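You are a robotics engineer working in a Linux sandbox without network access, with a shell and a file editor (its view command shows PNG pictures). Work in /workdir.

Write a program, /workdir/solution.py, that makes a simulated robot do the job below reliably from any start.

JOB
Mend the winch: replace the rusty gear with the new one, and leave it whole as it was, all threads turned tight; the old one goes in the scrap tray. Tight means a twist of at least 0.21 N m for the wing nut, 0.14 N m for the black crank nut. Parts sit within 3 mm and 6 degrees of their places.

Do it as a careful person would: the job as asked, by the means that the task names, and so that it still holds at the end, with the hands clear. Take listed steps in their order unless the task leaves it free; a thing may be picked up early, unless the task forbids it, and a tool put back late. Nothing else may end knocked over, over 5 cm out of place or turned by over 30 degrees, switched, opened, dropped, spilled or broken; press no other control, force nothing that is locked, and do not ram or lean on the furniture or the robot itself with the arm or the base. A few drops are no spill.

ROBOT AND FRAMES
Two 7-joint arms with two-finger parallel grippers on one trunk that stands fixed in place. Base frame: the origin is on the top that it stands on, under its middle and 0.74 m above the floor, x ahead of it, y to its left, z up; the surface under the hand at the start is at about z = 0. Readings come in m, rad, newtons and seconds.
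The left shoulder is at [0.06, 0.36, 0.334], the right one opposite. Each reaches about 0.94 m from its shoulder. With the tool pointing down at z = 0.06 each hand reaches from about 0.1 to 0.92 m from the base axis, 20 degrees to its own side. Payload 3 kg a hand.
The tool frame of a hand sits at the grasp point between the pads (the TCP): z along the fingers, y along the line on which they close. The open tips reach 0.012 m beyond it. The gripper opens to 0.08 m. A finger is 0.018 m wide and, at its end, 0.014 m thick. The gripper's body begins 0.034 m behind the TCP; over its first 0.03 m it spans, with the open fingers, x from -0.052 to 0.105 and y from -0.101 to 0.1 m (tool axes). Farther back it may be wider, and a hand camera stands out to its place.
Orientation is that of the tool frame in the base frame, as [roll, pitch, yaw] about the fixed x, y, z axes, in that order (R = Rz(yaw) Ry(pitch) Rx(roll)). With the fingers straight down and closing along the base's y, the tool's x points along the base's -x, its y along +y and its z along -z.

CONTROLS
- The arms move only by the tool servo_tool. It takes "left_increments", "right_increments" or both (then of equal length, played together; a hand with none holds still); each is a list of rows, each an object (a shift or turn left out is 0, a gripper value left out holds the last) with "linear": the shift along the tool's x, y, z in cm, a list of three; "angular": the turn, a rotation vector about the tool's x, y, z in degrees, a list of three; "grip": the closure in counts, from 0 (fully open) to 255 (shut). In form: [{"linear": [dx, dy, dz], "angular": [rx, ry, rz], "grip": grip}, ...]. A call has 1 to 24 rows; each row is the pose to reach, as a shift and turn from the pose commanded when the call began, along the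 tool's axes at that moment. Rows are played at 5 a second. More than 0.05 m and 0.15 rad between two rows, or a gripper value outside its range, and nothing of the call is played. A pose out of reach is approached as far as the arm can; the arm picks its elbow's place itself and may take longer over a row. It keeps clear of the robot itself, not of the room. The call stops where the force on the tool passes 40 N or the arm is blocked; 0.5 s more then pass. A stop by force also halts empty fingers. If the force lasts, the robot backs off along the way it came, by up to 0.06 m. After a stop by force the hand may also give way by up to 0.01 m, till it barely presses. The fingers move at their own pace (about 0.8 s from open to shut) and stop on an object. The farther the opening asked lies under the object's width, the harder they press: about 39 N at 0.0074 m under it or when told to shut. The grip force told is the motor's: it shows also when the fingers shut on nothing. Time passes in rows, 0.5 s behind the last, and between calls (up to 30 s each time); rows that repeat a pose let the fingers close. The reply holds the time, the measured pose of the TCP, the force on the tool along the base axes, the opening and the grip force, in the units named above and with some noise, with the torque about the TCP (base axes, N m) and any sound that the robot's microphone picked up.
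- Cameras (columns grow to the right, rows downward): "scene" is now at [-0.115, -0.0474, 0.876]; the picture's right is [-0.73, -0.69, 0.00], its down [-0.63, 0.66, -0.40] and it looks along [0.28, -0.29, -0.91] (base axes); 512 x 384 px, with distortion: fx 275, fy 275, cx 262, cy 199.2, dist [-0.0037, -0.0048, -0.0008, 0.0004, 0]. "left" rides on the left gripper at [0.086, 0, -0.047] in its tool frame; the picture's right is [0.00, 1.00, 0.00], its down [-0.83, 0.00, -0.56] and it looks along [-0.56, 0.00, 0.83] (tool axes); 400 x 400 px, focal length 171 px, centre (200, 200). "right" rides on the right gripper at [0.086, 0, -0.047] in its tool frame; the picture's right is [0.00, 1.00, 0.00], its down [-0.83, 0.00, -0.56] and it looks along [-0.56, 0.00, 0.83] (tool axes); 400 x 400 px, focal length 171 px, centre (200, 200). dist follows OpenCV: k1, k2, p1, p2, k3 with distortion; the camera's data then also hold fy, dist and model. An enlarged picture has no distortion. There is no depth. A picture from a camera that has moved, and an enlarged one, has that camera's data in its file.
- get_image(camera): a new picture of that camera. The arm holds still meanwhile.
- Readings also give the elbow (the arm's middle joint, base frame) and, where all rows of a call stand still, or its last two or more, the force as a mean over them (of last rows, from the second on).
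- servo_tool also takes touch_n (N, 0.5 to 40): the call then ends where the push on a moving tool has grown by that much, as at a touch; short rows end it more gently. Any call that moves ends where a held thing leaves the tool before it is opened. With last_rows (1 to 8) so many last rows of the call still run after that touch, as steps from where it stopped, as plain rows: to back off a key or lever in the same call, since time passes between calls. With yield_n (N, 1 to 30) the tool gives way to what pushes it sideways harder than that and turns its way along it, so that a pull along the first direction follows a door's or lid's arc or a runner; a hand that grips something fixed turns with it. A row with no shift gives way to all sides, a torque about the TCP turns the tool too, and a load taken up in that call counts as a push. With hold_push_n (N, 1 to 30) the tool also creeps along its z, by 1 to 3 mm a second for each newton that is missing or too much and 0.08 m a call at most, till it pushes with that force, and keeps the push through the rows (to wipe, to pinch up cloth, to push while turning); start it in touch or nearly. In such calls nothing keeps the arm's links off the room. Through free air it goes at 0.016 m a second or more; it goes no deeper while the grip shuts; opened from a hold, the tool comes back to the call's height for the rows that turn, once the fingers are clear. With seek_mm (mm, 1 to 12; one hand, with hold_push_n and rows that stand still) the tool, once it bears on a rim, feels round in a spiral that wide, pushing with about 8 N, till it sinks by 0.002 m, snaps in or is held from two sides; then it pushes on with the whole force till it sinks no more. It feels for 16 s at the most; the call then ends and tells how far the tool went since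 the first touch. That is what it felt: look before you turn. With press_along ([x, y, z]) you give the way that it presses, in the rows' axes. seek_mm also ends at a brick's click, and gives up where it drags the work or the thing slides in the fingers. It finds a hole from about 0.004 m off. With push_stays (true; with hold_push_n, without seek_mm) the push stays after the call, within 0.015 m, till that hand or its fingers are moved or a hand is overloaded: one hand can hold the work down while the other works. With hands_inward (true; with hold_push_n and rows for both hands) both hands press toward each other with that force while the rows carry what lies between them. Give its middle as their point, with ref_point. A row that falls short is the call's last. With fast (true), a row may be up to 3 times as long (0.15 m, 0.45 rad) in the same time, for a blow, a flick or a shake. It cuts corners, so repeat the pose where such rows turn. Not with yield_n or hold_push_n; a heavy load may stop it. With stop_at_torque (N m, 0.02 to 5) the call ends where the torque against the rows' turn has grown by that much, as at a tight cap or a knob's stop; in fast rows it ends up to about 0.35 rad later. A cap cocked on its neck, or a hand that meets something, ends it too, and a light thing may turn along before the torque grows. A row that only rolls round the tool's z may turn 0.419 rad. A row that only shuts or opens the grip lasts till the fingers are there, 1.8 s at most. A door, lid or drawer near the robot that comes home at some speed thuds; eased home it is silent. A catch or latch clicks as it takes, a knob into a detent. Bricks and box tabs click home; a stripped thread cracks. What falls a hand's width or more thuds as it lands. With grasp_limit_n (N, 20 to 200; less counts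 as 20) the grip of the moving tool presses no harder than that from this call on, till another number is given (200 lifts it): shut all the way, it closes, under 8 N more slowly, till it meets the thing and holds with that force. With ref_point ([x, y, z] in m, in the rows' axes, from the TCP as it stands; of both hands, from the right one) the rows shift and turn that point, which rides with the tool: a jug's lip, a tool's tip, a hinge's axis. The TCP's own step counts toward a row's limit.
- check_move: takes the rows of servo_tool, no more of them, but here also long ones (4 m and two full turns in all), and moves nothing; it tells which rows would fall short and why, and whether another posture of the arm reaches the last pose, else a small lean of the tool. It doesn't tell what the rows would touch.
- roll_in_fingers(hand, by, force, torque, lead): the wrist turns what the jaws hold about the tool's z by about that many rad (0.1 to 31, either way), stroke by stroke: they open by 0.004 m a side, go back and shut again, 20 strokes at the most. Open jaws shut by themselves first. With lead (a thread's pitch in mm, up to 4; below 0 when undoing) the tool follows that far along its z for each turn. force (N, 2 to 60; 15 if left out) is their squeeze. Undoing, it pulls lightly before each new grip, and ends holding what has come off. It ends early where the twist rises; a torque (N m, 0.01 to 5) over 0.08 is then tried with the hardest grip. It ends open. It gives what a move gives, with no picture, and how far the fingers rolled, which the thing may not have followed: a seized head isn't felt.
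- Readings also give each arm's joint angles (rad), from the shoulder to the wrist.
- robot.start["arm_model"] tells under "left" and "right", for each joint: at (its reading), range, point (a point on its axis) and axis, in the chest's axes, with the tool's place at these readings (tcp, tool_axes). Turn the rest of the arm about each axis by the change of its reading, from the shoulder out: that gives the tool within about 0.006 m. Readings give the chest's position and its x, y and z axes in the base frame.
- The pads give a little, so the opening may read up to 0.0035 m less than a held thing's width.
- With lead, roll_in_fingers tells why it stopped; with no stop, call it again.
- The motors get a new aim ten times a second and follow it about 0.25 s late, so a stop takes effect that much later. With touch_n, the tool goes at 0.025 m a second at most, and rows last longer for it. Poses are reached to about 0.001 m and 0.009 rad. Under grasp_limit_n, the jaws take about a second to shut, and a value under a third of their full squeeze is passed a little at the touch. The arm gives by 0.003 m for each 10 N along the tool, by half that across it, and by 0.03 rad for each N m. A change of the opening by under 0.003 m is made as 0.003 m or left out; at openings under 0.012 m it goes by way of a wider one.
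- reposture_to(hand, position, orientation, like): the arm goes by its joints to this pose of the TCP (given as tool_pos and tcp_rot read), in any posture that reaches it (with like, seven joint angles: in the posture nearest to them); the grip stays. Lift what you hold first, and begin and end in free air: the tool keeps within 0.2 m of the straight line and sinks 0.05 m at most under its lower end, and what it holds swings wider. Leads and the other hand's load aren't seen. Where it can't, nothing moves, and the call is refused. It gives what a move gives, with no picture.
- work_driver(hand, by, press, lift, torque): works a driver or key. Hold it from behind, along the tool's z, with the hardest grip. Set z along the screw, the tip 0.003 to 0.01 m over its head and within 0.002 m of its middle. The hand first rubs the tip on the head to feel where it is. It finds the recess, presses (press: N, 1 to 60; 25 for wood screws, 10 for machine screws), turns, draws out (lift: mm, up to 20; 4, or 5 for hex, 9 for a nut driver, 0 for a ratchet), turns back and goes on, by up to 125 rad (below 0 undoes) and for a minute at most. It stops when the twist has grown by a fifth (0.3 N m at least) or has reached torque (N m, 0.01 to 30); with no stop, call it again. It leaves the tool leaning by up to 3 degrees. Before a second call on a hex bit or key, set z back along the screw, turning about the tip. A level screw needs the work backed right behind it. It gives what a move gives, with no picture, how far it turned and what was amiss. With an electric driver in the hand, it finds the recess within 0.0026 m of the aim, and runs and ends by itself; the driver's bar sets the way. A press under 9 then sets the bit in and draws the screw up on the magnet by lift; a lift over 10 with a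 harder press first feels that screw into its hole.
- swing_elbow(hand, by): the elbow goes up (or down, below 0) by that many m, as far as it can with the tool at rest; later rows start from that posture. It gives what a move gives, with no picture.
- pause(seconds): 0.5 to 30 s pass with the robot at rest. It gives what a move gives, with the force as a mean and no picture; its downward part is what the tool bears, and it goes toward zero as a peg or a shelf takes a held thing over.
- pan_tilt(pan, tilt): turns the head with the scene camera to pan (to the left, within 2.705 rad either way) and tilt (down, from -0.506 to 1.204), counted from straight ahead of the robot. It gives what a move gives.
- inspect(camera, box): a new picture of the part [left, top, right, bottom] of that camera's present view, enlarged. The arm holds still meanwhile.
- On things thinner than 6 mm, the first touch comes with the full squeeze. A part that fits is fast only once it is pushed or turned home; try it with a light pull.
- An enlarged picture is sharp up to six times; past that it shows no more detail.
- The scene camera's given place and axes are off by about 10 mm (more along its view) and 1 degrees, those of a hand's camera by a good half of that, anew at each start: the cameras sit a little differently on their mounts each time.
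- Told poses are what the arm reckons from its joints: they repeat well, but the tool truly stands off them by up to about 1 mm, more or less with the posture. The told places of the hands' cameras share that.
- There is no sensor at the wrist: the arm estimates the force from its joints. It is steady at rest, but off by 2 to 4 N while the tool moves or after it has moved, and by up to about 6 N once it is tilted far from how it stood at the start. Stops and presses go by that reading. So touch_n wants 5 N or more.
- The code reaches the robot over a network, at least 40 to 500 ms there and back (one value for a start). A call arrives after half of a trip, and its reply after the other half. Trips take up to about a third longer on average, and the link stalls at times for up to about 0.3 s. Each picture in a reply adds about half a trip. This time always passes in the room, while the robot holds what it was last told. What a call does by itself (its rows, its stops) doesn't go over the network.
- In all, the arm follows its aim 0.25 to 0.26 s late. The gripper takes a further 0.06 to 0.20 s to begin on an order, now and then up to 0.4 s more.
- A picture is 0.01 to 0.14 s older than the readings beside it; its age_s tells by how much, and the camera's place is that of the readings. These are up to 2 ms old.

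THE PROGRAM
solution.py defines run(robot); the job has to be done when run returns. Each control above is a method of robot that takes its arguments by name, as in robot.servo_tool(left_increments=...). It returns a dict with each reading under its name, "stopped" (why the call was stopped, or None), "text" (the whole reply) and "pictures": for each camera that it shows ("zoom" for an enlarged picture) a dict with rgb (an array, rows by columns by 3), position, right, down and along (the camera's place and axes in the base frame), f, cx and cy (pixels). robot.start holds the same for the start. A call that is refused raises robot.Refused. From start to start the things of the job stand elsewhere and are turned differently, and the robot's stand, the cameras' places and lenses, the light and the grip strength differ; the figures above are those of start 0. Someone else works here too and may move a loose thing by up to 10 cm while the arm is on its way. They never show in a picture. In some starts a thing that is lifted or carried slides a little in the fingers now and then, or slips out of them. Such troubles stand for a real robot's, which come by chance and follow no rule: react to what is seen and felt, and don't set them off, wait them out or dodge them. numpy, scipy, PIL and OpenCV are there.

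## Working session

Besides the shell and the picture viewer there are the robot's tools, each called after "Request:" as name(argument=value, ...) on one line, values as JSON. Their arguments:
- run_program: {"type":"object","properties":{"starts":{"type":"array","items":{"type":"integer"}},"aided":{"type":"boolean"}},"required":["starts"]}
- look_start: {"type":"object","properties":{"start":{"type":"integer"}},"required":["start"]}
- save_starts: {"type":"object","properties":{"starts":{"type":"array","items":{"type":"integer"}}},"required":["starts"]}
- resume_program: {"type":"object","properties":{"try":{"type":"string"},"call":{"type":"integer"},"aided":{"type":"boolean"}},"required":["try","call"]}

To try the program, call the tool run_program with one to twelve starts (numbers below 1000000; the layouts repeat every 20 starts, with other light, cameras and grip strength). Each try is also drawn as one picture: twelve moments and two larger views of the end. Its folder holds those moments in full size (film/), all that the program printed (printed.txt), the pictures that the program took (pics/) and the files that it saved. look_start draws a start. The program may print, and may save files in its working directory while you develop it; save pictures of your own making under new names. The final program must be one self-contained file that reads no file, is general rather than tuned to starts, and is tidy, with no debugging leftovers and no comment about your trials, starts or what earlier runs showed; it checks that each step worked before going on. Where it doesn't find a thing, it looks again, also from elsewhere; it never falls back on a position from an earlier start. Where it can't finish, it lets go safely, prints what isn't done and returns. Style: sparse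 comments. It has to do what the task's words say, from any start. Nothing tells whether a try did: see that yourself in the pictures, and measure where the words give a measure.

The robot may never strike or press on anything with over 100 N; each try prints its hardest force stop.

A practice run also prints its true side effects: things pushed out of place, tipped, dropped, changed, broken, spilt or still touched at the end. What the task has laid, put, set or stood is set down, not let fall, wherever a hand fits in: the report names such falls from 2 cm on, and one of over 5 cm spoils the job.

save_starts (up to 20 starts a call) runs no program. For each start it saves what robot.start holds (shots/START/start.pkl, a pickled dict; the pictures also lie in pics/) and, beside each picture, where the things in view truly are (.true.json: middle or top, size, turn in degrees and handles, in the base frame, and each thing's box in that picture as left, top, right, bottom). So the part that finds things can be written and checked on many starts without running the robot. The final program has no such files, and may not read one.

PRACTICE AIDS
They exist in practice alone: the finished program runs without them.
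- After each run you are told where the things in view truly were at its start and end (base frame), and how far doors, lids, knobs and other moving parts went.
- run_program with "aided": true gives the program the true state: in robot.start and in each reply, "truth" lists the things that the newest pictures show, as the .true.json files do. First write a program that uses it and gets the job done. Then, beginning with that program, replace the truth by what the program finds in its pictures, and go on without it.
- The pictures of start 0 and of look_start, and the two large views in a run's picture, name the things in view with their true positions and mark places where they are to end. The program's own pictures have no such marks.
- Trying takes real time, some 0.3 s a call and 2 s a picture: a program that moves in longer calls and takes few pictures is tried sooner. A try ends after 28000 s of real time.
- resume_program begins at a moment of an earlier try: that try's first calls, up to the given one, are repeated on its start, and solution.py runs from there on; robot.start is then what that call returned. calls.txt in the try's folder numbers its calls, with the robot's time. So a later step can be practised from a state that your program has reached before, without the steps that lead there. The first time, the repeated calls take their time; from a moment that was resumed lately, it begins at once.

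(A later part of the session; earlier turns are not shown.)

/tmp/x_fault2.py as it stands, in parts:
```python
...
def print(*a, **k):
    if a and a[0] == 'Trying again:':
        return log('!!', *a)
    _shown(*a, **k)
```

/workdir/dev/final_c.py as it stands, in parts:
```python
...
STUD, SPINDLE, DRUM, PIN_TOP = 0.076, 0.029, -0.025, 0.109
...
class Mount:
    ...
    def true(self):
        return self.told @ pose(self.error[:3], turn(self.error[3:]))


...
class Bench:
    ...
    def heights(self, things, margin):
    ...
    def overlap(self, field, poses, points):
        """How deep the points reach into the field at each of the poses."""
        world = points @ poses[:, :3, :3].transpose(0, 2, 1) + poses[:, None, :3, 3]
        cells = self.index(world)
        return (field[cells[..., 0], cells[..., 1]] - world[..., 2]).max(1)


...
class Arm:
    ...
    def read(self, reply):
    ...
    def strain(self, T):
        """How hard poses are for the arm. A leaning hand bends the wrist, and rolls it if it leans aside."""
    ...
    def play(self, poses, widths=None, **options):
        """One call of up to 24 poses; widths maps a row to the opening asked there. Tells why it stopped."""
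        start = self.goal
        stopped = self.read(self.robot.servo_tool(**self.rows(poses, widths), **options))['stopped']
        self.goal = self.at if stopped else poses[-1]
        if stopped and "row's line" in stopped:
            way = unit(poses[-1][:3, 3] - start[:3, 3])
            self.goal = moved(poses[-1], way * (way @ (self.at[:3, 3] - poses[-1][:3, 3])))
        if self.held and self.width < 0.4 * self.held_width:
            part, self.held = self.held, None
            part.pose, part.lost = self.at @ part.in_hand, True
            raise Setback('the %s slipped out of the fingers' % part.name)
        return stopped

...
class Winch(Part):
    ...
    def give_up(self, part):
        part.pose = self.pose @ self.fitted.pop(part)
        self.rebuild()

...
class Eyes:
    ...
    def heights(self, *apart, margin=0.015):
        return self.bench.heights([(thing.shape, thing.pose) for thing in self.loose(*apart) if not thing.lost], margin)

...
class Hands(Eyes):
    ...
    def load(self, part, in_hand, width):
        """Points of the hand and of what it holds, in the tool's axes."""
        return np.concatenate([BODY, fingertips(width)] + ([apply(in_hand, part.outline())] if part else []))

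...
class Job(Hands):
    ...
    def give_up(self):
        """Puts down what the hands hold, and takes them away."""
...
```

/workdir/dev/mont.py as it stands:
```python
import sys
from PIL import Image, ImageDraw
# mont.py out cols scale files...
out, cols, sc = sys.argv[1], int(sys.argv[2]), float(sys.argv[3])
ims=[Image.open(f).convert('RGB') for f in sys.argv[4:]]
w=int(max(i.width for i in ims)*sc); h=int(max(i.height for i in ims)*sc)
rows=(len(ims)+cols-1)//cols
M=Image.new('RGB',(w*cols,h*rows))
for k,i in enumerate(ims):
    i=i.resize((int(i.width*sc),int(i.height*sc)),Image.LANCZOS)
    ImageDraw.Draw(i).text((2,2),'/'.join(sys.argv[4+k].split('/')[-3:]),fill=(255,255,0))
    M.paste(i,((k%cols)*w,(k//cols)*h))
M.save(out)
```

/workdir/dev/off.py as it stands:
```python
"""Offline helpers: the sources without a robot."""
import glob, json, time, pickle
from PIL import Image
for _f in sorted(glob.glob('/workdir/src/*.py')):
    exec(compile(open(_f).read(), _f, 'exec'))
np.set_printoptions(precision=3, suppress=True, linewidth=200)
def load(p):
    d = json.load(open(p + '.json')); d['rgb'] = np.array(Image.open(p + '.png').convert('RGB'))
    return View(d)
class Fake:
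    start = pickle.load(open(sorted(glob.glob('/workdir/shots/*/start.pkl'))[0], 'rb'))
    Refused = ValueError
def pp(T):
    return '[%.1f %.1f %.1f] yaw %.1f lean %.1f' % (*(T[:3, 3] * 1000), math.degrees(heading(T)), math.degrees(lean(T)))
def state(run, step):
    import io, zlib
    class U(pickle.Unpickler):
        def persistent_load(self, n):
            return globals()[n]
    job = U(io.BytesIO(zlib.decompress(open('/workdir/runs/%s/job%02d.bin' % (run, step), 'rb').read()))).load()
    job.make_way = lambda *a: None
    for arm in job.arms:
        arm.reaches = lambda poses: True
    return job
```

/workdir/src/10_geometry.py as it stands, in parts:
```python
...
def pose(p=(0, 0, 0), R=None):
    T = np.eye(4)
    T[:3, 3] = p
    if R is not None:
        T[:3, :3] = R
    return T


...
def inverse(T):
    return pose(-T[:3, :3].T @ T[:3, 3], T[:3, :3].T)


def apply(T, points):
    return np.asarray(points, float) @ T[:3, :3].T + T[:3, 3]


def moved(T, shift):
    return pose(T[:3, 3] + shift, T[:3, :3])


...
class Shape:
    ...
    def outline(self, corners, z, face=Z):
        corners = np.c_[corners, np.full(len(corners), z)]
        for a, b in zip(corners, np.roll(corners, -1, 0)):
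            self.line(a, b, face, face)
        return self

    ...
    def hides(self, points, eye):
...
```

View /tmp/m.png

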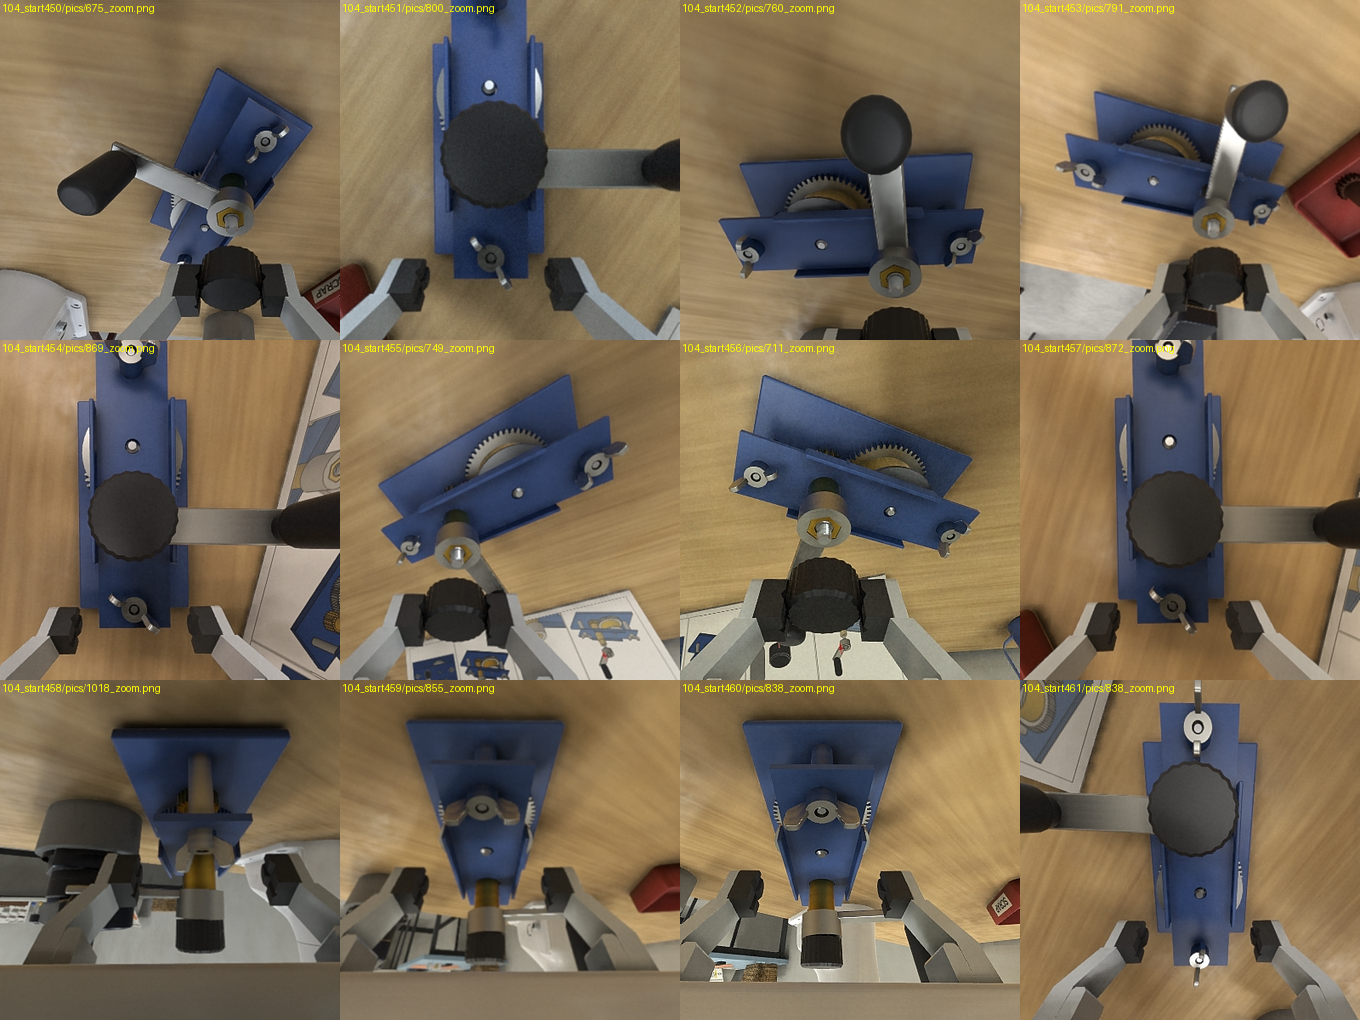

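Request:
run_program(starts=[462,463,464,465,466,467,468,469,472,477,478,479])

```text
start 462: the program ran to its end; ended at 1315 s after 747 calls; force stops 0; side effects: none; picture: runs/105_start462/film.png
truly, at the start (base frame, m): winch frame middle [0.313, -0.315, 0.055], turned -79.0 degrees; new gear middle [0.402, -0.164, 0.044], turned 113.0 degrees; winch cover plate middle [0.313, -0.315, 0.06], turned -79.0 degrees; winch crank middle [0.353, -0.337, 0.106], turned -79.0 degrees; wing nut middle [0.298, -0.24, 0.067], turned -79.0 degrees; wing nut middle [0.327, -0.39, 0.067], turned -79.0 degrees; black crank nut middle [0.318, -0.344, 0.108], turned -79.0 degrees; rusty gear middle [0.318, -0.343, 0.056], turned -79.0 degrees; winch scrap top [0.232, -0.55, 0.004], turned -71.0 degrees; leaflet middle [0.594, -0.271, 0.133], turned -92.0 degrees; scrap tray middle [0.232, -0.55, 0.018], turned -71.0 degrees; oil can middle [0.63, 0.18, 0.093], turned -75.0 degrees
truly, at the end (base frame, m): winch frame middle [0.319, -0.307, 0.055], turned -80.0 degrees; new gear middle [0.324, -0.336, 0.056], turned 102.0 degrees; winch cover plate middle [0.319, -0.307, 0.06], turned -80.0 degrees; winch crank middle [0.359, -0.329, 0.106], turned -80.0 degrees; wing nut middle [0.306, -0.232, 0.067], turned -65.0 degrees; wing nut middle [0.332, -0.382, 0.067], turned -97.0 degrees; black crank nut middle [0.324, -0.336, 0.108], turned -69.0 degrees; rusty gear middle [0.253, -0.566, 0.048], turned -161.0 degrees; winch scrap top [0.232, -0.55, 0.004], turned -71.0 degrees; scrap tray middle [0.232, -0.55, 0.018], turned -71.0 degrees; oil can middle [0.63, 0.18, 0.093], turned -75.0 degrees
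The wing nut is tight: 0.48 N m.
The wing nut is tight: 0.85 N m.
The black nut is tight: 0.43 N m.
The winch is mended.

start 463: the program ran to its end; ended at 1333 s after 685 calls; force stops 0; side effects: none; picture: runs/105_start463/film.png
truly, at the start (base frame, m): winch frame middle [0.294, 0.166, 0.055], turned -24.0 degrees; new gear middle [0.313, 0.014, 0.044], turned 132.0 degrees; winch cover plate middle [0.294, 0.166, 0.06], turned -24.0 degrees; winch crank middle [0.335, 0.187, 0.106], turned -24.0 degrees; wing nut middle [0.364, 0.136, 0.067], turned -24.0 degrees; black crank nut middle [0.321, 0.154, 0.108], turned -24.0 degrees; rusty gear middle [0.321, 0.155, 0.056], turned -24.0 degrees; winch scrap top [0.23, -0.154, 0.004], turned -162.0 degrees; leaflet middle [0.599, 0.17, 0.133], turned -84.0 degrees; oil can middle [0.63, 0.58, 0.093], turned -75.0 degrees; scrap tray middle [0.23, -0.154, 0.018], turned -162.0 degrees
truly, at the end (base frame, m): winch frame middle [0.311, 0.155, 0.055], turned -24.0 degrees; new gear middle [0.337, 0.143, 0.056], turned 158.0 degrees; winch cover plate middle [0.311, 0.155, 0.06], turned -24.0 degrees; winch crank middle [0.351, 0.176, 0.106], turned -23.0 degrees; wing nut middle [0.242, 0.186, 0.067], turned -8.0 degrees; wing nut middle [0.381, 0.125, 0.067], turned -25.0 degrees; black crank nut middle [0.338, 0.144, 0.108], turned -11.0 degrees; rusty gear middle [0.245, -0.133, 0.048], turned -42.0 degrees; winch scrap top [0.23, -0.154, 0.004], turned -162.0 degrees; wire brush middle [0.62, -0.32, 0.02], turned -98.0 degrees; oil can middle [0.63, 0.58, 0.093], turned -75.0 degrees; scrap tray middle [0.23, -0.154, 0.018], turned -162.0 degrees
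The wing nut is tight: 0.44 N m.
The wing nut is tight: 0.50 N m.
The black nut is tight: 0.56 N m.
The winch is mended.

start 464: the program ran to its end; ended at 1517 s after 854 calls; force stops 0; side effects: none; picture: runs/105_start464/film.png
truly, at the start (base frame, m): winch frame middle [0.263, 0.213, 0.055], turned -107.0 degrees; new gear middle [0.321, 0.057, 0.044], turned 31.0 degrees; winch cover plate middle [0.263, 0.213, 0.06], turned -107.0 degrees; winch crank middle [0.288, 0.175, 0.106], turned -107.0 degrees; wing nut middle [0.285, 0.286, 0.067], turned -107.0 degrees; wing nut middle [0.24, 0.141, 0.067], turned -107.0 degrees; black crank nut middle [0.254, 0.185, 0.108], turned -107.0 degrees; winch scrap top [0.263, -0.165, 0.004], turned -174.0 degrees; leaflet middle [0.473, 0.249, 0.133], turned -94.0 degrees; oil can middle [0.63, 0.58, 0.093], turned -75.0 degrees
truly, at the end (base frame, m): winch frame middle [0.252, 0.215, 0.055], turned -103.0 degrees; new gear middle [0.245, 0.187, 0.056], turned 136.0 degrees; winch cover plate middle [0.252, 0.215, 0.06], turned -102.0 degrees; winch crank middle [0.279, 0.177, 0.106], turned -105.0 degrees; wing nut middle [0.269, 0.289, 0.067], turned -22.0 degrees; wing nut middle [0.235, 0.14, 0.067], turned -35.0 degrees; black crank nut middle [0.246, 0.186, 0.108], turned -96.0 degrees; rusty gear middle [0.284, -0.147, 0.048], turned -114.0 degrees; winch scrap top [0.263, -0.165, 0.004], turned -174.0 degrees; wire brush middle [0.62, -0.32, 0.02], turned -98.0 degrees; scrap tray middle [0.263, -0.165, 0.018], turned -174.0 degrees; oil can middle [0.63, 0.58, 0.093], turned -75.0 degrees
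Trying again: the new gear slipped out of the fingers
Trying again: the fingers missed the cover plate
Trying again: the cover plate is not where it was
The wing nut is tight: 0.46 N m.
The wing nut is tight: 0.55 N m.
The black nut is tight: 0.51 N m.
The winch is mended.

start 465: the program ran to its end; ended at 853 s after 390 calls; force stops 0; side effects: none; picture: runs/105_start465/film.png
truly, at the start (base frame, m): winch frame middle [0.337, 0.196, 0.055], turned -95.0 degrees; new gear middle [0.358, 0.058, 0.044], turned 88.0 degrees; winch cover plate middle [0.337, 0.196, 0.06], turned -95.0 degrees; winch crank middle [0.37, 0.164, 0.106], turned -95.0 degrees; wing nut middle [0.343, 0.272, 0.067], turned -95.0 degrees; wing nut middle [0.331, 0.12, 0.067], turned -95.0 degrees; black crank nut middle [0.334, 0.167, 0.108], turned -95.0 degrees; rusty gear middle [0.335, 0.167, 0.056], turned -95.0 degrees; winch scrap top [0.291, -0.176, 0.004], turned -85.0 degrees; leaflet middle [0.557, 0.156, 0.133], turned -86.0 degrees; oil can middle [0.63, 0.58, 0.093], turned -75.0 degrees
truly, at the end (base frame, m): winch frame middle [0.336, 0.195, 0.055], turned -95.0 degrees; new gear middle [0.334, 0.167, 0.056], turned 87.0 degrees; winch cover plate middle [0.453, -0.32, 0.006], turned -120.0 degrees; winch crank middle [0.241, 0.037, 0.024], turned -60.0 degrees; wing nut middle [0.51, -0.2, 0.01], turned -120.0 degrees; wing nut middle [0.17, 0.121, 0.01], turned -60.0 degrees; black crank nut middle [0.21, 0.08, 0.008], turned 35.0 degrees; rusty gear middle [0.306, -0.174, 0.048], turned -114.0 degrees; winch scrap top [0.291, -0.176, 0.004], turned -85.0 degrees; wire brush middle [0.62, -0.32, 0.02], turned -98.0 degrees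; scrap tray middle [0.291, -0.176, 0.018], turned -85.0 degrees; oil can middle [0.63, 0.58, 0.093], turned -75.0 degrees
Trying again: the winch is not where it was
Stopped: the winch is lost. Not done: fit the cover plate, fit the wing nut, fit the wing nut, fit the crank, fit the black nut, put the winch back, clear the hands.

start 466: the program ran to its end; ended at 1436 s after 778 calls; force stops 0; side effects: none; picture: runs/105_start466/film.png
truly, at the start (base frame, m): winch frame middle [0.212, -0.198, 0.055], turned -115.0 degrees; new gear middle [0.437, -0.259, 0.044], turned -150.0 degrees; winch cover plate middle [0.212, -0.198, 0.06], turned -115.0 degrees; winch crank middle [0.232, -0.239, 0.106], turned -115.0 degrees; wing nut middle [0.244, -0.128, 0.067], turned -115.0 degrees; wing nut middle [0.18, -0.267, 0.067], turned -115.0 degrees; black crank nut middle [0.2, -0.224, 0.108], turned -115.0 degrees; winch scrap top [0.329, -0.464, 0.004], turned -132.0 degrees; leaflet middle [0.617, -0.241, 0.133], turned -89.0 degrees; scrap tray middle [0.329, -0.464, 0.018], turned -132.0 degrees; oil can middle [0.63, 0.18, 0.093], turned -75.0 degrees; wire brush middle [0.62, -0.72, 0.02], turned -98.0 degrees
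truly, at the end (base frame, m): winch frame middle [0.216, -0.197, 0.055], turned -115.0 degrees; new gear middle [0.204, -0.223, 0.056], turned -112.0 degrees; winch cover plate middle [0.217, -0.197, 0.06], turned -115.0 degrees; winch crank middle [0.237, -0.236, 0.106], turned -113.0 degrees; wing nut middle [0.248, -0.128, 0.067], turned -41.0 degrees; wing nut middle [0.184, -0.266, 0.067], turned -57.0 degrees; black crank nut middle [0.204, -0.223, 0.108], turned -109.0 degrees; rusty gear middle [0.354, -0.457, 0.048], turned 168.0 degrees; winch scrap top [0.329, -0.464, 0.004], turned -132.0 degrees; scrap tray middle [0.329, -0.464, 0.018], turned -132.0 degrees; oil can middle [0.63, 0.18, 0.093], turned -75.0 degrees
Trying again: the rusty gear slipped out of the fingers
The wing nut is tight: 0.53 N m.
The wing nut is tight: 0.64 N m.
The black nut is tight: 0.44 N m.
The winch is mended.

start 467: the program ran to its end; ended at 1452 s after 805 calls; force stops 0; side effects: none; picture: runs/105_start467/film.png
truly, at the start (base frame, m): winch frame middle [0.324, 0.105, 0.055], turned -76.0 degrees; new gear middle [0.181, -0.246, 0.044], turned -129.0 degrees; winch cover plate middle [0.324, 0.105, 0.06], turned -76.0 degrees; winch crank middle [0.365, 0.085, 0.106], turned -76.0 degrees; wing nut middle [0.306, 0.179, 0.067], turned -76.0 degrees; wing nut middle [0.342, 0.031, 0.067], turned -76.0 degrees; black crank nut middle [0.331, 0.077, 0.108], turned -76.0 degrees; winch scrap top [0.317, -0.123, 0.004], turned 164.0 degrees; leaflet middle [0.556, -0.039, 0.133], turned -83.0 degrees; oil can middle [0.63, 0.38, 0.093], turned -75.0 degrees; scrap tray middle [0.317, -0.123, 0.018], turned 164.0 degrees
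truly, at the end (base frame, m): winch frame middle [0.322, 0.104, 0.055], turned -76.0 degrees; new gear middle [0.329, 0.076, 0.056], turned -16.0 degrees; winch cover plate middle [0.322, 0.104, 0.06], turned -76.0 degrees; winch crank middle [0.363, 0.084, 0.106], turned -78.0 degrees; wing nut middle [0.303, 0.178, 0.067], turned -30.0 degrees; wing nut middle [0.341, 0.031, 0.067], turned -31.0 degrees; black crank nut middle [0.329, 0.076, 0.108], turned -74.0 degrees; rusty gear middle [0.317, -0.123, 0.048], turned -76.0 degrees; winch scrap top [0.317, -0.123, 0.004], turned 164.0 degrees; oil can middle [0.63, 0.38, 0.093], turned -75.0 degrees; wire brush middle [0.62, -0.52, 0.02], turned -98.0 degrees
Trying again: the wing nut slipped out of the fingers
Trying again: the new gear slipped out of the fingers
The wing nut is tight: 0.52 N m.
The wing nut is tight: 0.85 N m.
Trying again: the crank slipped out of the fingers
The black nut is tight: 0.53 N m.
The winch is mended.

start 468: the program ran to its end; ended at 1359 s after 737 calls; force stops 0; side effects: none; picture: runs/105_start468/film.png
truly, at the start (base frame, m): winch frame middle [0.316, -0.208, 0.055], turned -95.0 degrees; new gear middle [0.185, -0.333, 0.044], turned 71.0 degrees; winch cover plate middle [0.316, -0.207, 0.06], turned -95.0 degrees; winch crank middle [0.349, -0.239, 0.106], turned -95.0 degrees; wing nut middle [0.322, -0.132, 0.067], turned -95.0 degrees; wing nut middle [0.309, -0.283, 0.067], turned -95.0 degrees; black crank nut middle [0.313, -0.236, 0.108], turned -95.0 degrees; rusty gear middle [0.314, -0.236, 0.056], turned -95.0 degrees; winch scrap top [0.367, -0.605, 0.004], turned -118.0 degrees; leaflet middle [0.528, -0.206, 0.133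], turned -90.0 degrees; scrap tray middle [0.367, -0.605, 0.018], turned -118.0 degrees; oil can middle [0.58, 0.18, 0.093], turned -75.0 degrees; wire brush middle [0.57, -0.72, 0.02], turned -98.0 degrees
truly, at the end (base frame, m): winch frame middle [0.314, -0.207, 0.055], turned -96.0 degrees; new gear middle [0.311, -0.236, 0.056], turned 86.0 degrees; winch cover plate middle [0.314, -0.208, 0.06], turned -95.0 degrees; winch crank middle [0.346, -0.238, 0.106], turned -94.0 degrees; wing nut middle [0.321, -0.132, 0.067], turned -63.0 degrees; wing nut middle [0.306, -0.283, 0.067], turned -74.0 degrees; black crank nut middle [0.311, -0.236, 0.108], turned -84.0 degrees; rusty gear middle [0.367, -0.605, 0.048], turned -148.0 degrees; winch scrap top [0.367, -0.605, 0.004], turned -118.0 degrees; scrap tray middle [0.367, -0.605, 0.018], turned -118.0 degrees; oil can middle [0.58, 0.18, 0.093], turned -75.0 degrees; wire brush middle [0.57, -0.72, 0.02], turned -98.0 degrees
The wing nut is tight: 0.47 N m.
The wing nut is tight: 0.84 N m.
The black nut is tight: 0.48 N m.
The winch is mended.

start 469: the program ran to its end; ended at 1964 s after 977 calls; force stops 0; side effects: none; picture: runs/105_start469/film.png
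truly, at the start (base frame, m): winch frame middle [0.29, 0.096, 0.055], turned -83.0 degrees; new gear middle [0.148, 0.059, 0.044], turned -73.0 degrees; winch cover plate middle [0.29, 0.096, 0.06], turned -83.0 degrees; winch crank middle [0.329, 0.072, 0.106], turned -83.0 degrees; wing nut middle [0.28, 0.172, 0.067], turned -83.0 degrees; wing nut middle [0.3, 0.021, 0.067], turned -83.0 degrees; black crank nut middle [0.294, 0.067, 0.108], turned -83.0 degrees; rusty gear middle [0.294, 0.068, 0.056], turned -83.0 degrees; winch scrap top [0.182, -0.165, 0.004], turned -3.0 degrees; leaflet middle [0.52, -0.038, 0.133], turned -86.0 degrees; oil can middle [0.58, 0.43, 0.093], turned -75.0 degrees
truly, at the end (base frame, m): winch frame middle [0.288, 0.095, 0.055], turned -83.0 degrees; new gear middle [0.29, 0.067, 0.056], turned -142.0 degrees; winch cover plate middle [0.287, 0.096, 0.06], turned -84.0 degrees; winch crank middle [0.325, 0.071, 0.106], turned -83.0 degrees; wing nut middle [0.279, 0.171, 0.067], turned -25.0 degrees; wing nut middle [0.296, 0.02, 0.067], turned -157.0 degrees; black crank nut middle [0.291, 0.067, 0.108], turned -71.0 degrees; rusty gear middle [0.205, -0.151, 0.048], turned -93.0 degrees; winch scrap top [0.182, -0.165, 0.004], turned -3.0 degrees; wire brush middle [0.57, -0.47, 0.02], turned -98.0 degrees; oil can middle [0.58, 0.43, 0.093], turned -75.0 degrees
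Trying again: the new gear slipped out of the fingers
Trying again: the new gear is not where it was
Trying again: the cover plate slipped out of the fingers
Trying again: the cover plate is not where it was
The wing nut is tight: 0.44 N m.
The wing nut is tight: 0.47 N m.
The black nut is tight: 0.68 N m.
The winch is mended.

start 472: the program ran to its end; ended at 1343 s after 733 calls; force stops 0; side effects: none; picture: runs/105_start472/film.png
truly, at the start (base frame, m): winch frame middle [0.239, 0.015, 0.055], turned -75.0 degrees; new gear middle [0.397, -0.225, 0.044], turned 94.0 degrees; winch cover plate middle [0.239, 0.015, 0.06], turned -75.0 degrees; winch crank middle [0.281, -0.004, 0.106], turned -75.0 degrees; wing nut middle [0.22, 0.088, 0.067], turned -75.0 degrees; black crank nut middle [0.247, -0.013, 0.108], turned -75.0 degrees; winch scrap top [0.342, -0.468, 0.004], turned -58.0 degrees; oil can middle [0.63, 0.28, 0.093], turned -75.0 degrees; leaflet middle [0.59, -0.086, 0.133], turned -98.0 degrees; scrap tray middle [0.342, -0.468, 0.018], turned -58.0 degrees
truly, at the end (base frame, m): winch frame middle [0.238, 0.011, 0.055], turned -75.0 degrees; new gear middle [0.245, -0.016, 0.056], turned 167.0 degrees; winch cover plate middle [0.239, 0.011, 0.06], turned -75.0 degrees; winch crank middle [0.279, -0.007, 0.106], turned -75.0 degrees; wing nut middle [0.218, 0.085, 0.067], turned -16.0 degrees; wing nut middle [0.258, -0.062, 0.067], turned -37.0 degrees; black crank nut middle [0.246, -0.017, 0.108], turned -68.0 degrees; rusty gear middle [0.354, -0.461, 0.048], turned -177.0 degrees; winch scrap top [0.342, -0.468, 0.004], turned -58.0 degrees; scrap tray middle [0.342, -0.468, 0.018], turned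 -58.0 degrees; oil can middle [0.63, 0.28, 0.093], turned -75.0 degrees; wire brush middle [0.62, -0.62, 0.02], turned -98.0 degrees
Trying again: the cover plate is not where it was
Trying again: the fingers missed the wing nut
The wing nut is tight: 0.48 N m.
The wing nut is tight: 0.83 N m.
The black nut is tight: 0.45 N m.
The winch is mended.

start 477: the program ran to its end; ended at 1445 s after 751 calls; force stops 0; side effects: none; picture: runs/105_start477/film.png
truly, at the start (base frame, m): winch frame middle [0.297, 0.178, 0.055], turned -73.0 degrees; new gear middle [0.429, -0.031, 0.044], turned 134.0 degrees; winch cover plate middle [0.297, 0.178, 0.06], turned -73.0 degrees; winch crank middle [0.339, 0.161, 0.106], turned -73.0 degrees; black crank nut middle [0.305, 0.151, 0.108], turned -73.0 degrees; winch scrap top [0.194, -0.086, 0.004], turned -137.0 degrees; leaflet middle [0.585, 0.08, 0.133], turned -86.0 degrees; oil can middle [0.63, 0.48, 0.093], turned -75.0 degrees
truly, at the end (base frame, m): winch frame middle [0.299, 0.177, 0.055], turned -72.0 degrees; new gear middle [0.307, 0.149, 0.056], turned 169.0 degrees; winch cover plate middle [0.298, 0.178, 0.06], turned -72.0 degrees; winch crank middle [0.341, 0.16, 0.106], turned -73.0 degrees; wing nut middle [0.276, 0.249, 0.067], turned -20.0 degrees; wing nut middle [0.322, 0.105, 0.067], turned -20.0 degrees; black crank nut middle [0.307, 0.149, 0.108], turned -71.0 degrees; rusty gear middle [0.183, -0.075, 0.048], turned -47.0 degrees; winch scrap top [0.194, -0.086, 0.004], turned -137.0 degrees; wire brush middle [0.62, -0.42, 0.02], turned -98.0 degrees
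The wing nut is tight: 0.54 N m.
Trying again: the wing nut is not where it was
The wing nut is tight: 0.43 N m.
The black nut is tight: 0.44 N m.
The winch is mended.

start 478: the program ran to its end; ended at 1933 s after 949 calls; force stops 0; side effects: none; picture: runs/105_start478/film.png
truly, at the start (base frame, m): winch frame middle [0.121, -0.142, 0.055], turned -10.0 degrees; new gear middle [0.236, -0.359, 0.044], turned 143.0 degrees; winch cover plate middle [0.121, -0.142, 0.06], turned -10.0 degrees; winch crank middle [0.156, -0.113, 0.106], turned -10.0 degrees; wing nut middle [0.196, -0.156, 0.067], turned -10.0 degrees; black crank nut middle [0.15, -0.147, 0.108], turned -10.0 degrees; rusty gear middle [0.15, -0.147, 0.056], turned -10.0 degrees; winch scrap top [0.181, -0.545, 0.004], turned -83.0 degrees; oil can middle [0.48, 0.13, 0.093], turned -75.0 degrees; leaflet middle [0.413, -0.246, 0.133], turned -95.0 degrees; scrap tray middle [0.181, -0.545, 0.018], turned -83.0 degrees
truly, at the end (base frame, m): winch frame middle [0.124, -0.136, 0.055], turned -12.0 degrees; new gear middle [0.152, -0.142, 0.056], turned 168.0 degrees; winch cover plate middle [0.124, -0.136, 0.06], turned -12.0 degrees; winch crank middle [0.16, -0.108, 0.106], turned -13.0 degrees; wing nut middle [0.049, -0.121, 0.067], turned 67.0 degrees; wing nut middle [0.198, -0.152, 0.067], turned 115.0 degrees; black crank nut middle [0.152, -0.142, 0.108], turned -6.0 degrees; rusty gear middle [0.181, -0.544, 0.048], turned 67.0 degrees; winch scrap top [0.181, -0.545, 0.004], turned -83.0 degrees; scrap tray middle [0.181, -0.545, 0.018], turned -83.0 degrees; wire brush middle [0.47, -0.77, 0.02], turned -98.0 degrees; oil can middle [0.48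, 0.13, 0.093], turned -75.0 degrees
The wing nut is tight: 0.54 N m.
The wing nut is tight: 0.54 N m.
Trying again: the crank is not where it was
The black nut is tight: 0.43 N m.
The winch is mended.

start 479: the program ran to its end; ended at 1407 s after 798 calls; force stops 0; side effects: none; picture: runs/105_start479/film.png
truly, at the start (base frame, m): winch frame middle [0.207, -0.067, 0.055], turned -148.0 degrees; new gear middle [0.327, -0.199, 0.044], turned -50.0 degrees; winch cover plate middle [0.207, -0.067, 0.06], turned -148.0 degrees; winch crank middle [0.201, -0.113, 0.106], turned -148.0 degrees; wing nut middle [0.142, -0.108, 0.067], turned -148.0 degrees; black crank nut middle [0.182, -0.083, 0.108], turned -148.0 degrees; winch scrap top [0.279, -0.416, 0.004], turned -48.0 degrees; scrap tray middle [0.279, -0.416, 0.018], turned -48.0 degrees; leaflet middle [0.532, -0.236, 0.133], turned -94.0 degrees; oil can middle [0.58, 0.18, 0.093], turned -75.0 degrees
truly, at the end (base frame, m): winch frame middle [0.212, -0.069, 0.055], turned -148.0 degrees; new gear middle [0.187, -0.083, 0.056], turned -89.0 degrees; winch cover plate middle [0.212, -0.069, 0.06], turned -148.0 degrees; winch crank middle [0.205, -0.114, 0.106], turned -150.0 degrees; wing nut middle [0.276, -0.029, 0.067], turned -61.0 degrees; wing nut middle [0.147, -0.108, 0.067], turned -82.0 degrees; black crank nut middle [0.187, -0.084, 0.108], turned -141.0 degrees; rusty gear middle [0.304, -0.422, 0.048], turned 162.0 degrees; winch scrap top [0.279, -0.416, 0.004], turned -48.0 degrees; scrap tray middle [0.279, -0.416, 0.018], turned -48.0 degrees; oil can middle [0.58, 0.18, 0.093], turned -75.0 degrees; wire brush middle [0.57, -0.72, 0.02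], turned -98.0 degrees
Trying again: the cover plate is not where it was
The wing nut is tight: 0.61 N m.
The wing nut is tight: 0.83 N m.
The black nut is tight: 0.59 N m.
The winch is mended.
```

```bash
cd /workdir; tail -75 runs/105_start465/calls.txt | awk '{printf "%s:%s ", $1, substr($4,1,5)}'; echo; ls runs/105_start465/pics/*zoom.png | sort -t/ -k4 -n | tail -28 | sed 's/.*\///; s/_zoom.png//' | tr '\n' ' '; python3 dev/mont.py /tmp/m.png 6 0.6 $(ls runs/105_start465/pics/*zoom.png | sort -t/ -k4 -n | tail -24)
```

```text
316:servo 317:servo 318:servo 319:pause 320:inspe 321:servo 322:servo 323:servo 324:servo 325:servo 326:pause 327:inspe 328:servo 329:servo 330:pause 331:inspe 332:servo 333:servo 334:servo 335:servo 336:servo 337:servo 338:servo 339:pause 340:inspe 341:servo 342:servo 343:pause 344:inspe 345:pause 346:inspe 347:servo 348:pause 349:inspe 350:pause 351:inspe 352:servo 353:servo 354:pause 355:inspe 356:pause 357:inspe 358:pause 359:inspe 360:servo 361:pause 362:inspe 363:pause 364:inspe 365:servo 366:pause 367:inspe 368:pause 369:inspe 370:servo 371:pause 372:inspe 373:pause 374:inspe 375:servo 376:servo 377:servo 378:servo 379:servo 380:pause 381:inspe 382:servo 383:servo 384:servo 385:servo 386:pause 387:inspe 388:servo 389:servo 390:servo 
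316 323 327 334 338 344 348 355 358 368 375 379 389 393 395 398 400 404 406 408 411 413 417 419 422 424 431 437 
```

View /tmp/m.png

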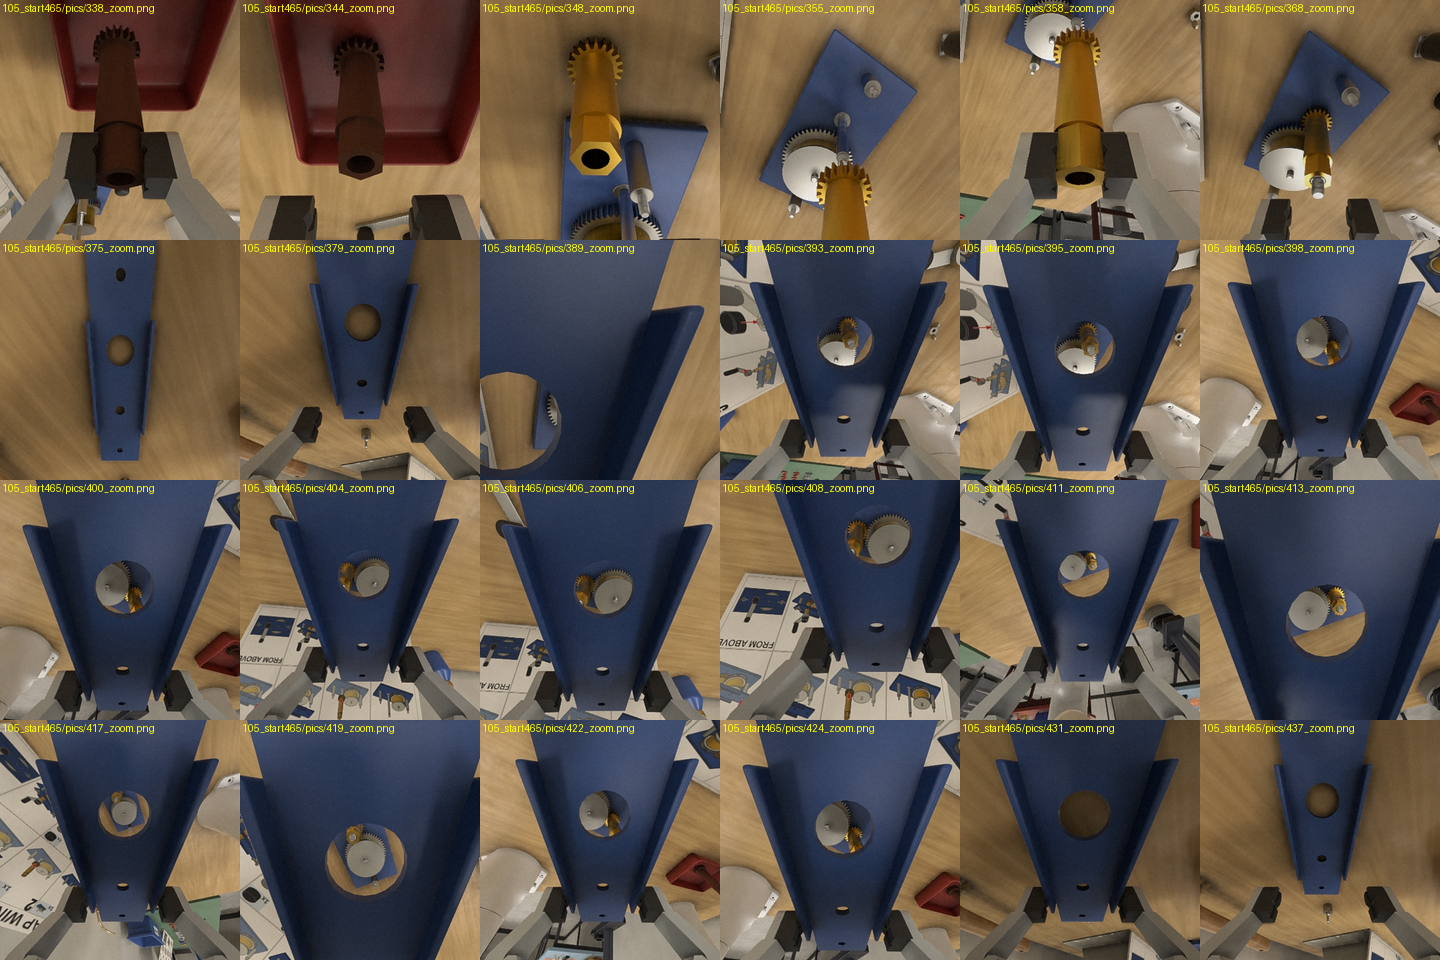

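```bash
cd /workdir && python3 - <<'E'
import json, glob, numpy as np
for n in (355,368,389,393):
    d=json.load(open('/workdir/runs/105_start465/pics/%d_zoom.json'%n)); print(n, np.round(d['position'],3), np.round(d['along'],2))
E
for r in runs/101_* runs/093_*; do awk '/== step 11 /{f=1} /== step 12 /{f=0} f' $r/log.txt | awk '/> align/{g=1} g' | grep -vE "^        T" | awk '/servo_tool/{l=$0} /match/{print l; print $0; exit}' | sed -e 's/servo_tool//; s/  */ /g' | cut -c1-70 | tr '\n' ' '; echo; done
```

```text
355 [0.372 0.09  0.265] [-0.26  0.5  -0.83]
368 [0.372 0.091 0.174] [-0.26  0.5  -0.83]
389 [0.43  0.132 0.3  ] [ 0.05  0.56 -0.82]
393 [0.362 0.115 0.248] [-0.18  0.53 -0.83]
 #493 right=23 t895 [185.2 114.1 148.5] yaw 97.5 lean 0.2 f[-1. 0. -3.  match n792 [289.3 97.2 -0.0] yaw -82.2 lean 0.0 q 0.76 (0.2s) 
 #374 right=18 t732 [273.6 -32.0 148.4] yaw 158.3 lean 0.4 f[ 0. 0. -5  match n792 [340.6 49.0 -0.0] yaw -21.8 lean 0.0 q 0.83 (0.5s) 
 #405 right=11 t737 [322.0 169.3 149.3] yaw 123.7 lean 0.2 f[ 0. 1. -3  match n792 [255.7 87.9 0.0] yaw -56.2 lean 0.0 q 0.83 (0.2s) 


 #406 right=3 t772 [415.1 210.8 196.0] yaw 95.8 lean 0.1 f[ 1. 1. -4.]  match n792 [319.2 170.2 0.0] yaw -84.5 lean 0.0 q 0.78 (0.2s) 
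 #412 left_=17 t793 [348.5 -85.8 149.0] yaw -86.7 lean 0.3 f[ 2. -2. -  match n792 [249.9 -121.4 0.0] yaw -86.5 lean 0.0 q 0.75 (0.5s) 
 #473 left_=1 t862 [406.2 56.8 149.2] yaw -116.8 lean 0.2 f[ 0. -2. -2  match n792 [303.5 73.6 -0.0] yaw -117.1 lean 0.0 q 0.82 (0.6s) 
 #448 right=14 t890 [205.5 147.1 150.9] yaw 107.1 lean 0.5 f[ 0. -0. -  match n792 [308.4 148.1 0.0] yaw -72.7 lean 0.0 q 0.81 (0.3s) 
 #452 left_=2 t794 [207.2 33.0 147.2] yaw -148.7 lean 0.2 f[-1. -0. -2  match n792 [233.0 -68.1 0.0] yaw -149.0 lean 0.0 q 0.80 (0.2s) 
 #489 left_=21 t842 [223.6 -1.2 149.3] yaw -136.5 lean 0.3 f[-2. -0. -  match n792 [271.3 -94.7 -0.0] yaw -136.3 lean 0.0 q 0.81 (0.2s) 
 #471 left_=17 t848 [318.1 -90.1 149.7] yaw -57.7 lean 0.2 f[-1. 2. -3  match n792 [250.0 -168.8 -0.0] yaw -57.4 lean 0.0 q 0.81 (0.2s) 
 #367 right=18 t785 [273.9 -31.9 149.2] yaw 158.1 lean 0.5 f[ 0. -1. -  match n792 [340.1 50.2 0.0] yaw -21.4 lean 0.0 q 0.79 (0.2s) 
 #392 right=17 t825 [325.2 168.1 149.1] yaw 124.0 lean 0.3 f[-0. -0. -  match n792 [261.5 86.1 0.0] yaw -56.0 lean 0.0 q 0.88 (0.3s) 
 #344 right=13 t711 [328.0 66.5 148.3] yaw 103.8 lean 0.1 f[ 3. 0. -0.  match n792 [238.2 13.9 -0.0] yaw -75.9 lean 0.0 q 0.81 (0.3s) 
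 #367 right=10 t743 [303.7 115.9 148.2] yaw 98.1 lean 0.1 f[ 1. 0. -3.  match n792 [207.8 72.0 0.0] yaw -81.8 lean 0.0 q 0.72 (0.2s) 
 #393 right=5 t766 [412.9 221.1 181.9] yaw 95.0 lean 0.5 f[ 0. -2. -3.  match n792 [315.2 182.0 0.0] yaw -84.3 lean 0.0 q 0.80 (0.2s) 
 #356 left_=17 t736 [348.4 -84.6 147.2] yaw -86.7 lean 0.4 f[-0. 2. -4  match n792 [250.1 -121.6 -0.0] yaw -86.9 lean 0.0 q 0.83 (0.2s) 
 #357 left_=23 t805 [406.3 56.5 149.1] yaw -117.6 lean 0.4 f[-2. 4. 2.  match n792 [303.2 74.8 0.0] yaw -117.7 lean 0.0 q 0.85 (0.2s) 
 #361 right=8 t723 [205.3 143.0 148.8] yaw 107.7 lean 0.3 f[-1. -1. -3  match n792 [310.1 145.3 0.0] yaw -72.5 lean 0.0 q 0.76 (0.2s) 
 #528 right=3 t1060 [307.8 10.4 196.3] yaw 46.5 lean 0.2 f[ 1. -1. -3.  match n792 [256.0 99.7 -0.0] yaw 46.2 lean 0.0 q 0.83 (0.3s) 
 #418 left_=23 t930 [204.7 36.9 147.5] yaw -150.2 lean 0.2 f[ 2. -1. -  match n792 [229.9 -65.3 0.0] yaw -150.2 lean 0.0 q 0.83 (0.3s) 
 #406 right=3 t880 [370.5 -265.4 200.1] yaw 62.3 lean 0.4 f[1. 0. 1.]   match n1074 [383.5 -300.2 0.0] yaw -118.5 lean 0.0 q 0.86 (0.7s) 
 #389 left_=4 t757 [217.6 -169.5 148.7] yaw -95.0 lean 0.4 f[-1. -2. -  match n792 [315.2 -207.2 -0.0] yaw -94.9 lean 0.0 q 0.84 (0.3s) 
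```

```bash
cd /workdir && grep -n "def hides" -A16 src/10_geometry.py; cat > /tmp/v1.py <<'E'
exec(open('/workdir/dev/off.py').read())
import os
for r in sorted(glob.glob('/workdir/runs/09[0-3]_*')+glob.glob('/workdir/runs/101_*')):
    run=os.path.basename(r)
    if not os.path.exists(r+'/job12.bin'): continue
    try: job=state(run,12)
    except Exception as e: print(run,e); continue
    arm,winch,part=job.arm,job.winch,job.plate
    seat=winch.fitted[part]; winch.give_up(part); arm.held=part
    T=winch.pose @ moved(seat,(PIN_TOP+0.002-seat[2,3]+0.022)*Z) @ inverse(part.in_hand)
    offs=np.array([-0.16,-0.13,-0.1,-0.08,0.08,0.1,0.13,0.16])
    poses=np.array([moved(T,o*winch.pose[:3,1]) for o in offs])
    up=(job.bench.overlap(job.heights(),poses,job.load(part,part.in_hand,0.045))+0.018).clip(0)
    poses[:,2,3]+=up
    pts=apply(winch.pose,winch.outline()[::6]); eye=(inverse(part.in_hand)@arm.mount.true())[:3,3]
    hid=np.array([part.shape.hides(apply(inverse(P@part.in_hand),pts),eye).mean() for P in poses])
    print(run[:3],run[-3:],'hid',(hid*100).astype(int),'up',(up*1000).astype(int),'strain',(arm.strain(poses)*1000).astype(int))
E
python3 /tmp/v1.py
```

```text
158:    def hides(self, points, eye):
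159-        hidden = np.zeros(len(points), bool)
160-        for planes, _ in self.solids:
161-            start = points @ planes[:, :3].T + planes[:, 3] + 0.0003
162-            slope = planes[:, :3] @ eye + planes[:, 3] + 0.0003 - start
163-            cross = -start / np.where(abs(slope) < 1e-12, 1e-12, slope)
164-            enter = np.where(slope < 0, cross, 0).max(1).clip(0)
165-            leave = np.where(slope >= 0, cross, 1).min(1).clip(None, 1)
166-            hidden |= enter < leave
167-        return hidden
168-
169-    def seen_from(self, eye):
170-        """Points and tangents of the edges and outlines that are visible from eye."""
171-        sight = unit(eye - self.edges[:, 0])
172-        facing = np.einsum('ni,nki->nk', sight, self.edges[:, 2:]) > 0.03
173-        found = [self.edges[facing.any(1) & ~(self.blunt & facing.all(1)), :2]]
174-        for a, b, radius in self.walls:
091 328 hid [ 0  0  3 18 53 52 22  6] up [  0   0   0   0  62 109 109 146] strain [35 23  8  0  0  0  0  0]
091 337 hid [ 0  0 11 18 26 11  2  2] up [ 0  0  0  0  0  0  0 75] strain [20 10  3  0  0  0  0  0]
091 338 hid [ 2  3  4 23  8  6  0  0] up [105  59   0   0   0   0   0   0] strain [  0   0   0   0  17  36  60 104]
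091 340 hid [ 0  0  4 10 11  6  2  0] up [0 0 0 0 0 0 0 0] strain [12  0  0  0  0  0  0  0]
091 341 hid [ 0  3  8 36  8  6  4  4] up [ 17   7   0   0   0   0  66 136] strain [212 170 102  62   0   0   0   0]
091 342 hid [ 0  6 14 34 15  8  8  2] up [  0   0   0   0   0   5  75 108] strain [310 218 113  85   0   0   0   0]
091 343 hid [ 0 10 34 50 48 35 10  2] up [0 0 0 0 0 0 0 0] strain [0 0 0 0 0 0 0 0]
091 344 hid [ 7 22 46 62 10  8  3  0] up [  0   0   0   0   0  19  89 108] strain [92 75 50 34  0  0  0  0]
091 345 hid [ 0  0 10 23 71 93 44 33] up [  0   0   0   0  47 103 108 132] strain [99 71 45 28  0  0  0  0]
091 346 hid [ 0  2  8 23  8  6  0  0] up [0 0 0 0 0 0 0 0] strain [35  5  0  0  0  0  0  0]
091 347 hid [ 0  8 23 44 71 96 60 42] up [  0   0   0   0  33  89 107 122] strain [12  0  0  0  0  0  0  0]
091 349 hid [ 0  7 21 44 46 57 44 13] up [  0   0   0   0  19  75 107 107] strain [38  9  0  0  0  0  0  0]
092 338 hid [ 2  3  4 23  8  6  0  0] up [105  59   0   0   0   0   0   0] strain [  0   0   0   0  17  36  60 104]
093 350 hid [ 0  6 18 43 35 11  2  0] up [0 0 0 0 0 0 0 0] strain [0 0 0 0 0 0 0 0]
093 351 hid [ 0  0 11 21 27 10  2  0] up [0 0 0 0 0 0 0 0] strain [86 58 29  9  0  0  0  0]
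093 352 hid [ 0  6 20 42 32 12  2  0] up [0 0 0 0 0 0 0 0] strain [124  94  64  44   0   0   0   0]
093 353 hid [ 0  6 14 32 52 28 10  5] up [ 0  0  0  0  0  0  0 34] strain [108  87  63  45   0   0   0   0]
093 354 hid [ 0  0 10 16 24 18 16  4] up [  0   0   0   0   0  33 107 107] strain [75 61 44 31  0  0  0  0]
093 355 hid [ 0  0  6 20 14  8  3  0] up [0 0 0 0 0 0 0 0] strain [70 45 22  5  0  0  0  0]
093 356 hid [ 0  4  8 24  8  6  0  0] up [ 0  0  0  0  0  0 19 89] strain [91 65 38 19  0  0  0  0]
093 357 hid [ 0  6 14 38 35 14  2  4] up [ 0  0  0  0  0  0  0 76] strain [20 10  4  0  0  0  0  0]
093 358 hid [ 2  6 14 17  8  6  0  0] up [108 108  47   0   0   0   0   0] strain [  0   0   0   0  10  29  56 121]
093 359 hid [ 0  0  5 11 36  8  6  0] up [0 0 0 0 0 0 0 0] strain [16  0  0  0  0  0  0  0]
093 367 hid [ 0  0  8 14 10 10  2  0] up [  0   0   0   0   0  54 101 122] strain [34 27 17  8  0  0  0  0]
093 368 hid [ 0  0  4 10 43 42  8  4] up [  0   0   0   0  62 109 109 146] strain [30 18  3  0  0  0  0  0]
101 429 hid [ 0  6 18 38 35 36 17  6] up [  0   0   0   0  19  75 108 108] strain [36 10  0  0  0  0  0  0]
101 430 hid [ 4 11 26 47 17 10  1  0] up [0 0 0 0 0 0 0 0] strain [0 0 0 0 0 0 0 0]
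101 431 hid [ 0  0 10 16 22 10  2  0] up [0 0 0 0 0 0 0 0] strain [90 62 33 13  0  0  0  0]
101 434 hid [ 0  4 11 26 32 26 23 11] up [  0   0   0   0   0  33 108 122] strain [65 52 35 22  0  0  0  0]
101 435 hid [ 0  0  4  7 47 14  6  0] up [0 0 0 0 0 0 0 0] strain [69 45 22  5  0  0  0  0]
101 436 hid [ 0  4 21 45  8  6  0  0] up [ 0  0  0  0  0  0 34 90] strain [91 64 37 19  0  0  0  0]
101 437 hid [ 0  8 25 45 32 12  2  2] up [ 0  0  0  0  0  0  0 76] strain [22 14  7  1  0  0  0  0]
101 439 hid [ 0  0  6 14  8  6  0  0] up [0 0 0 0 0 0 0 0] strain [14  0  0  0  0  0  0  0]
101 440 hid [ 0  4 11 38  8  6  0  0] up [0 0 0 0 0 0 0 0] strain [12  0  0  0  0  0  0  0]
101 441 hid [ 0  0  6 12 15  8  6  4] up [ 13   7   0   0   0   0  66 122] strain [218 175 105  62   0   0   0   0]
```

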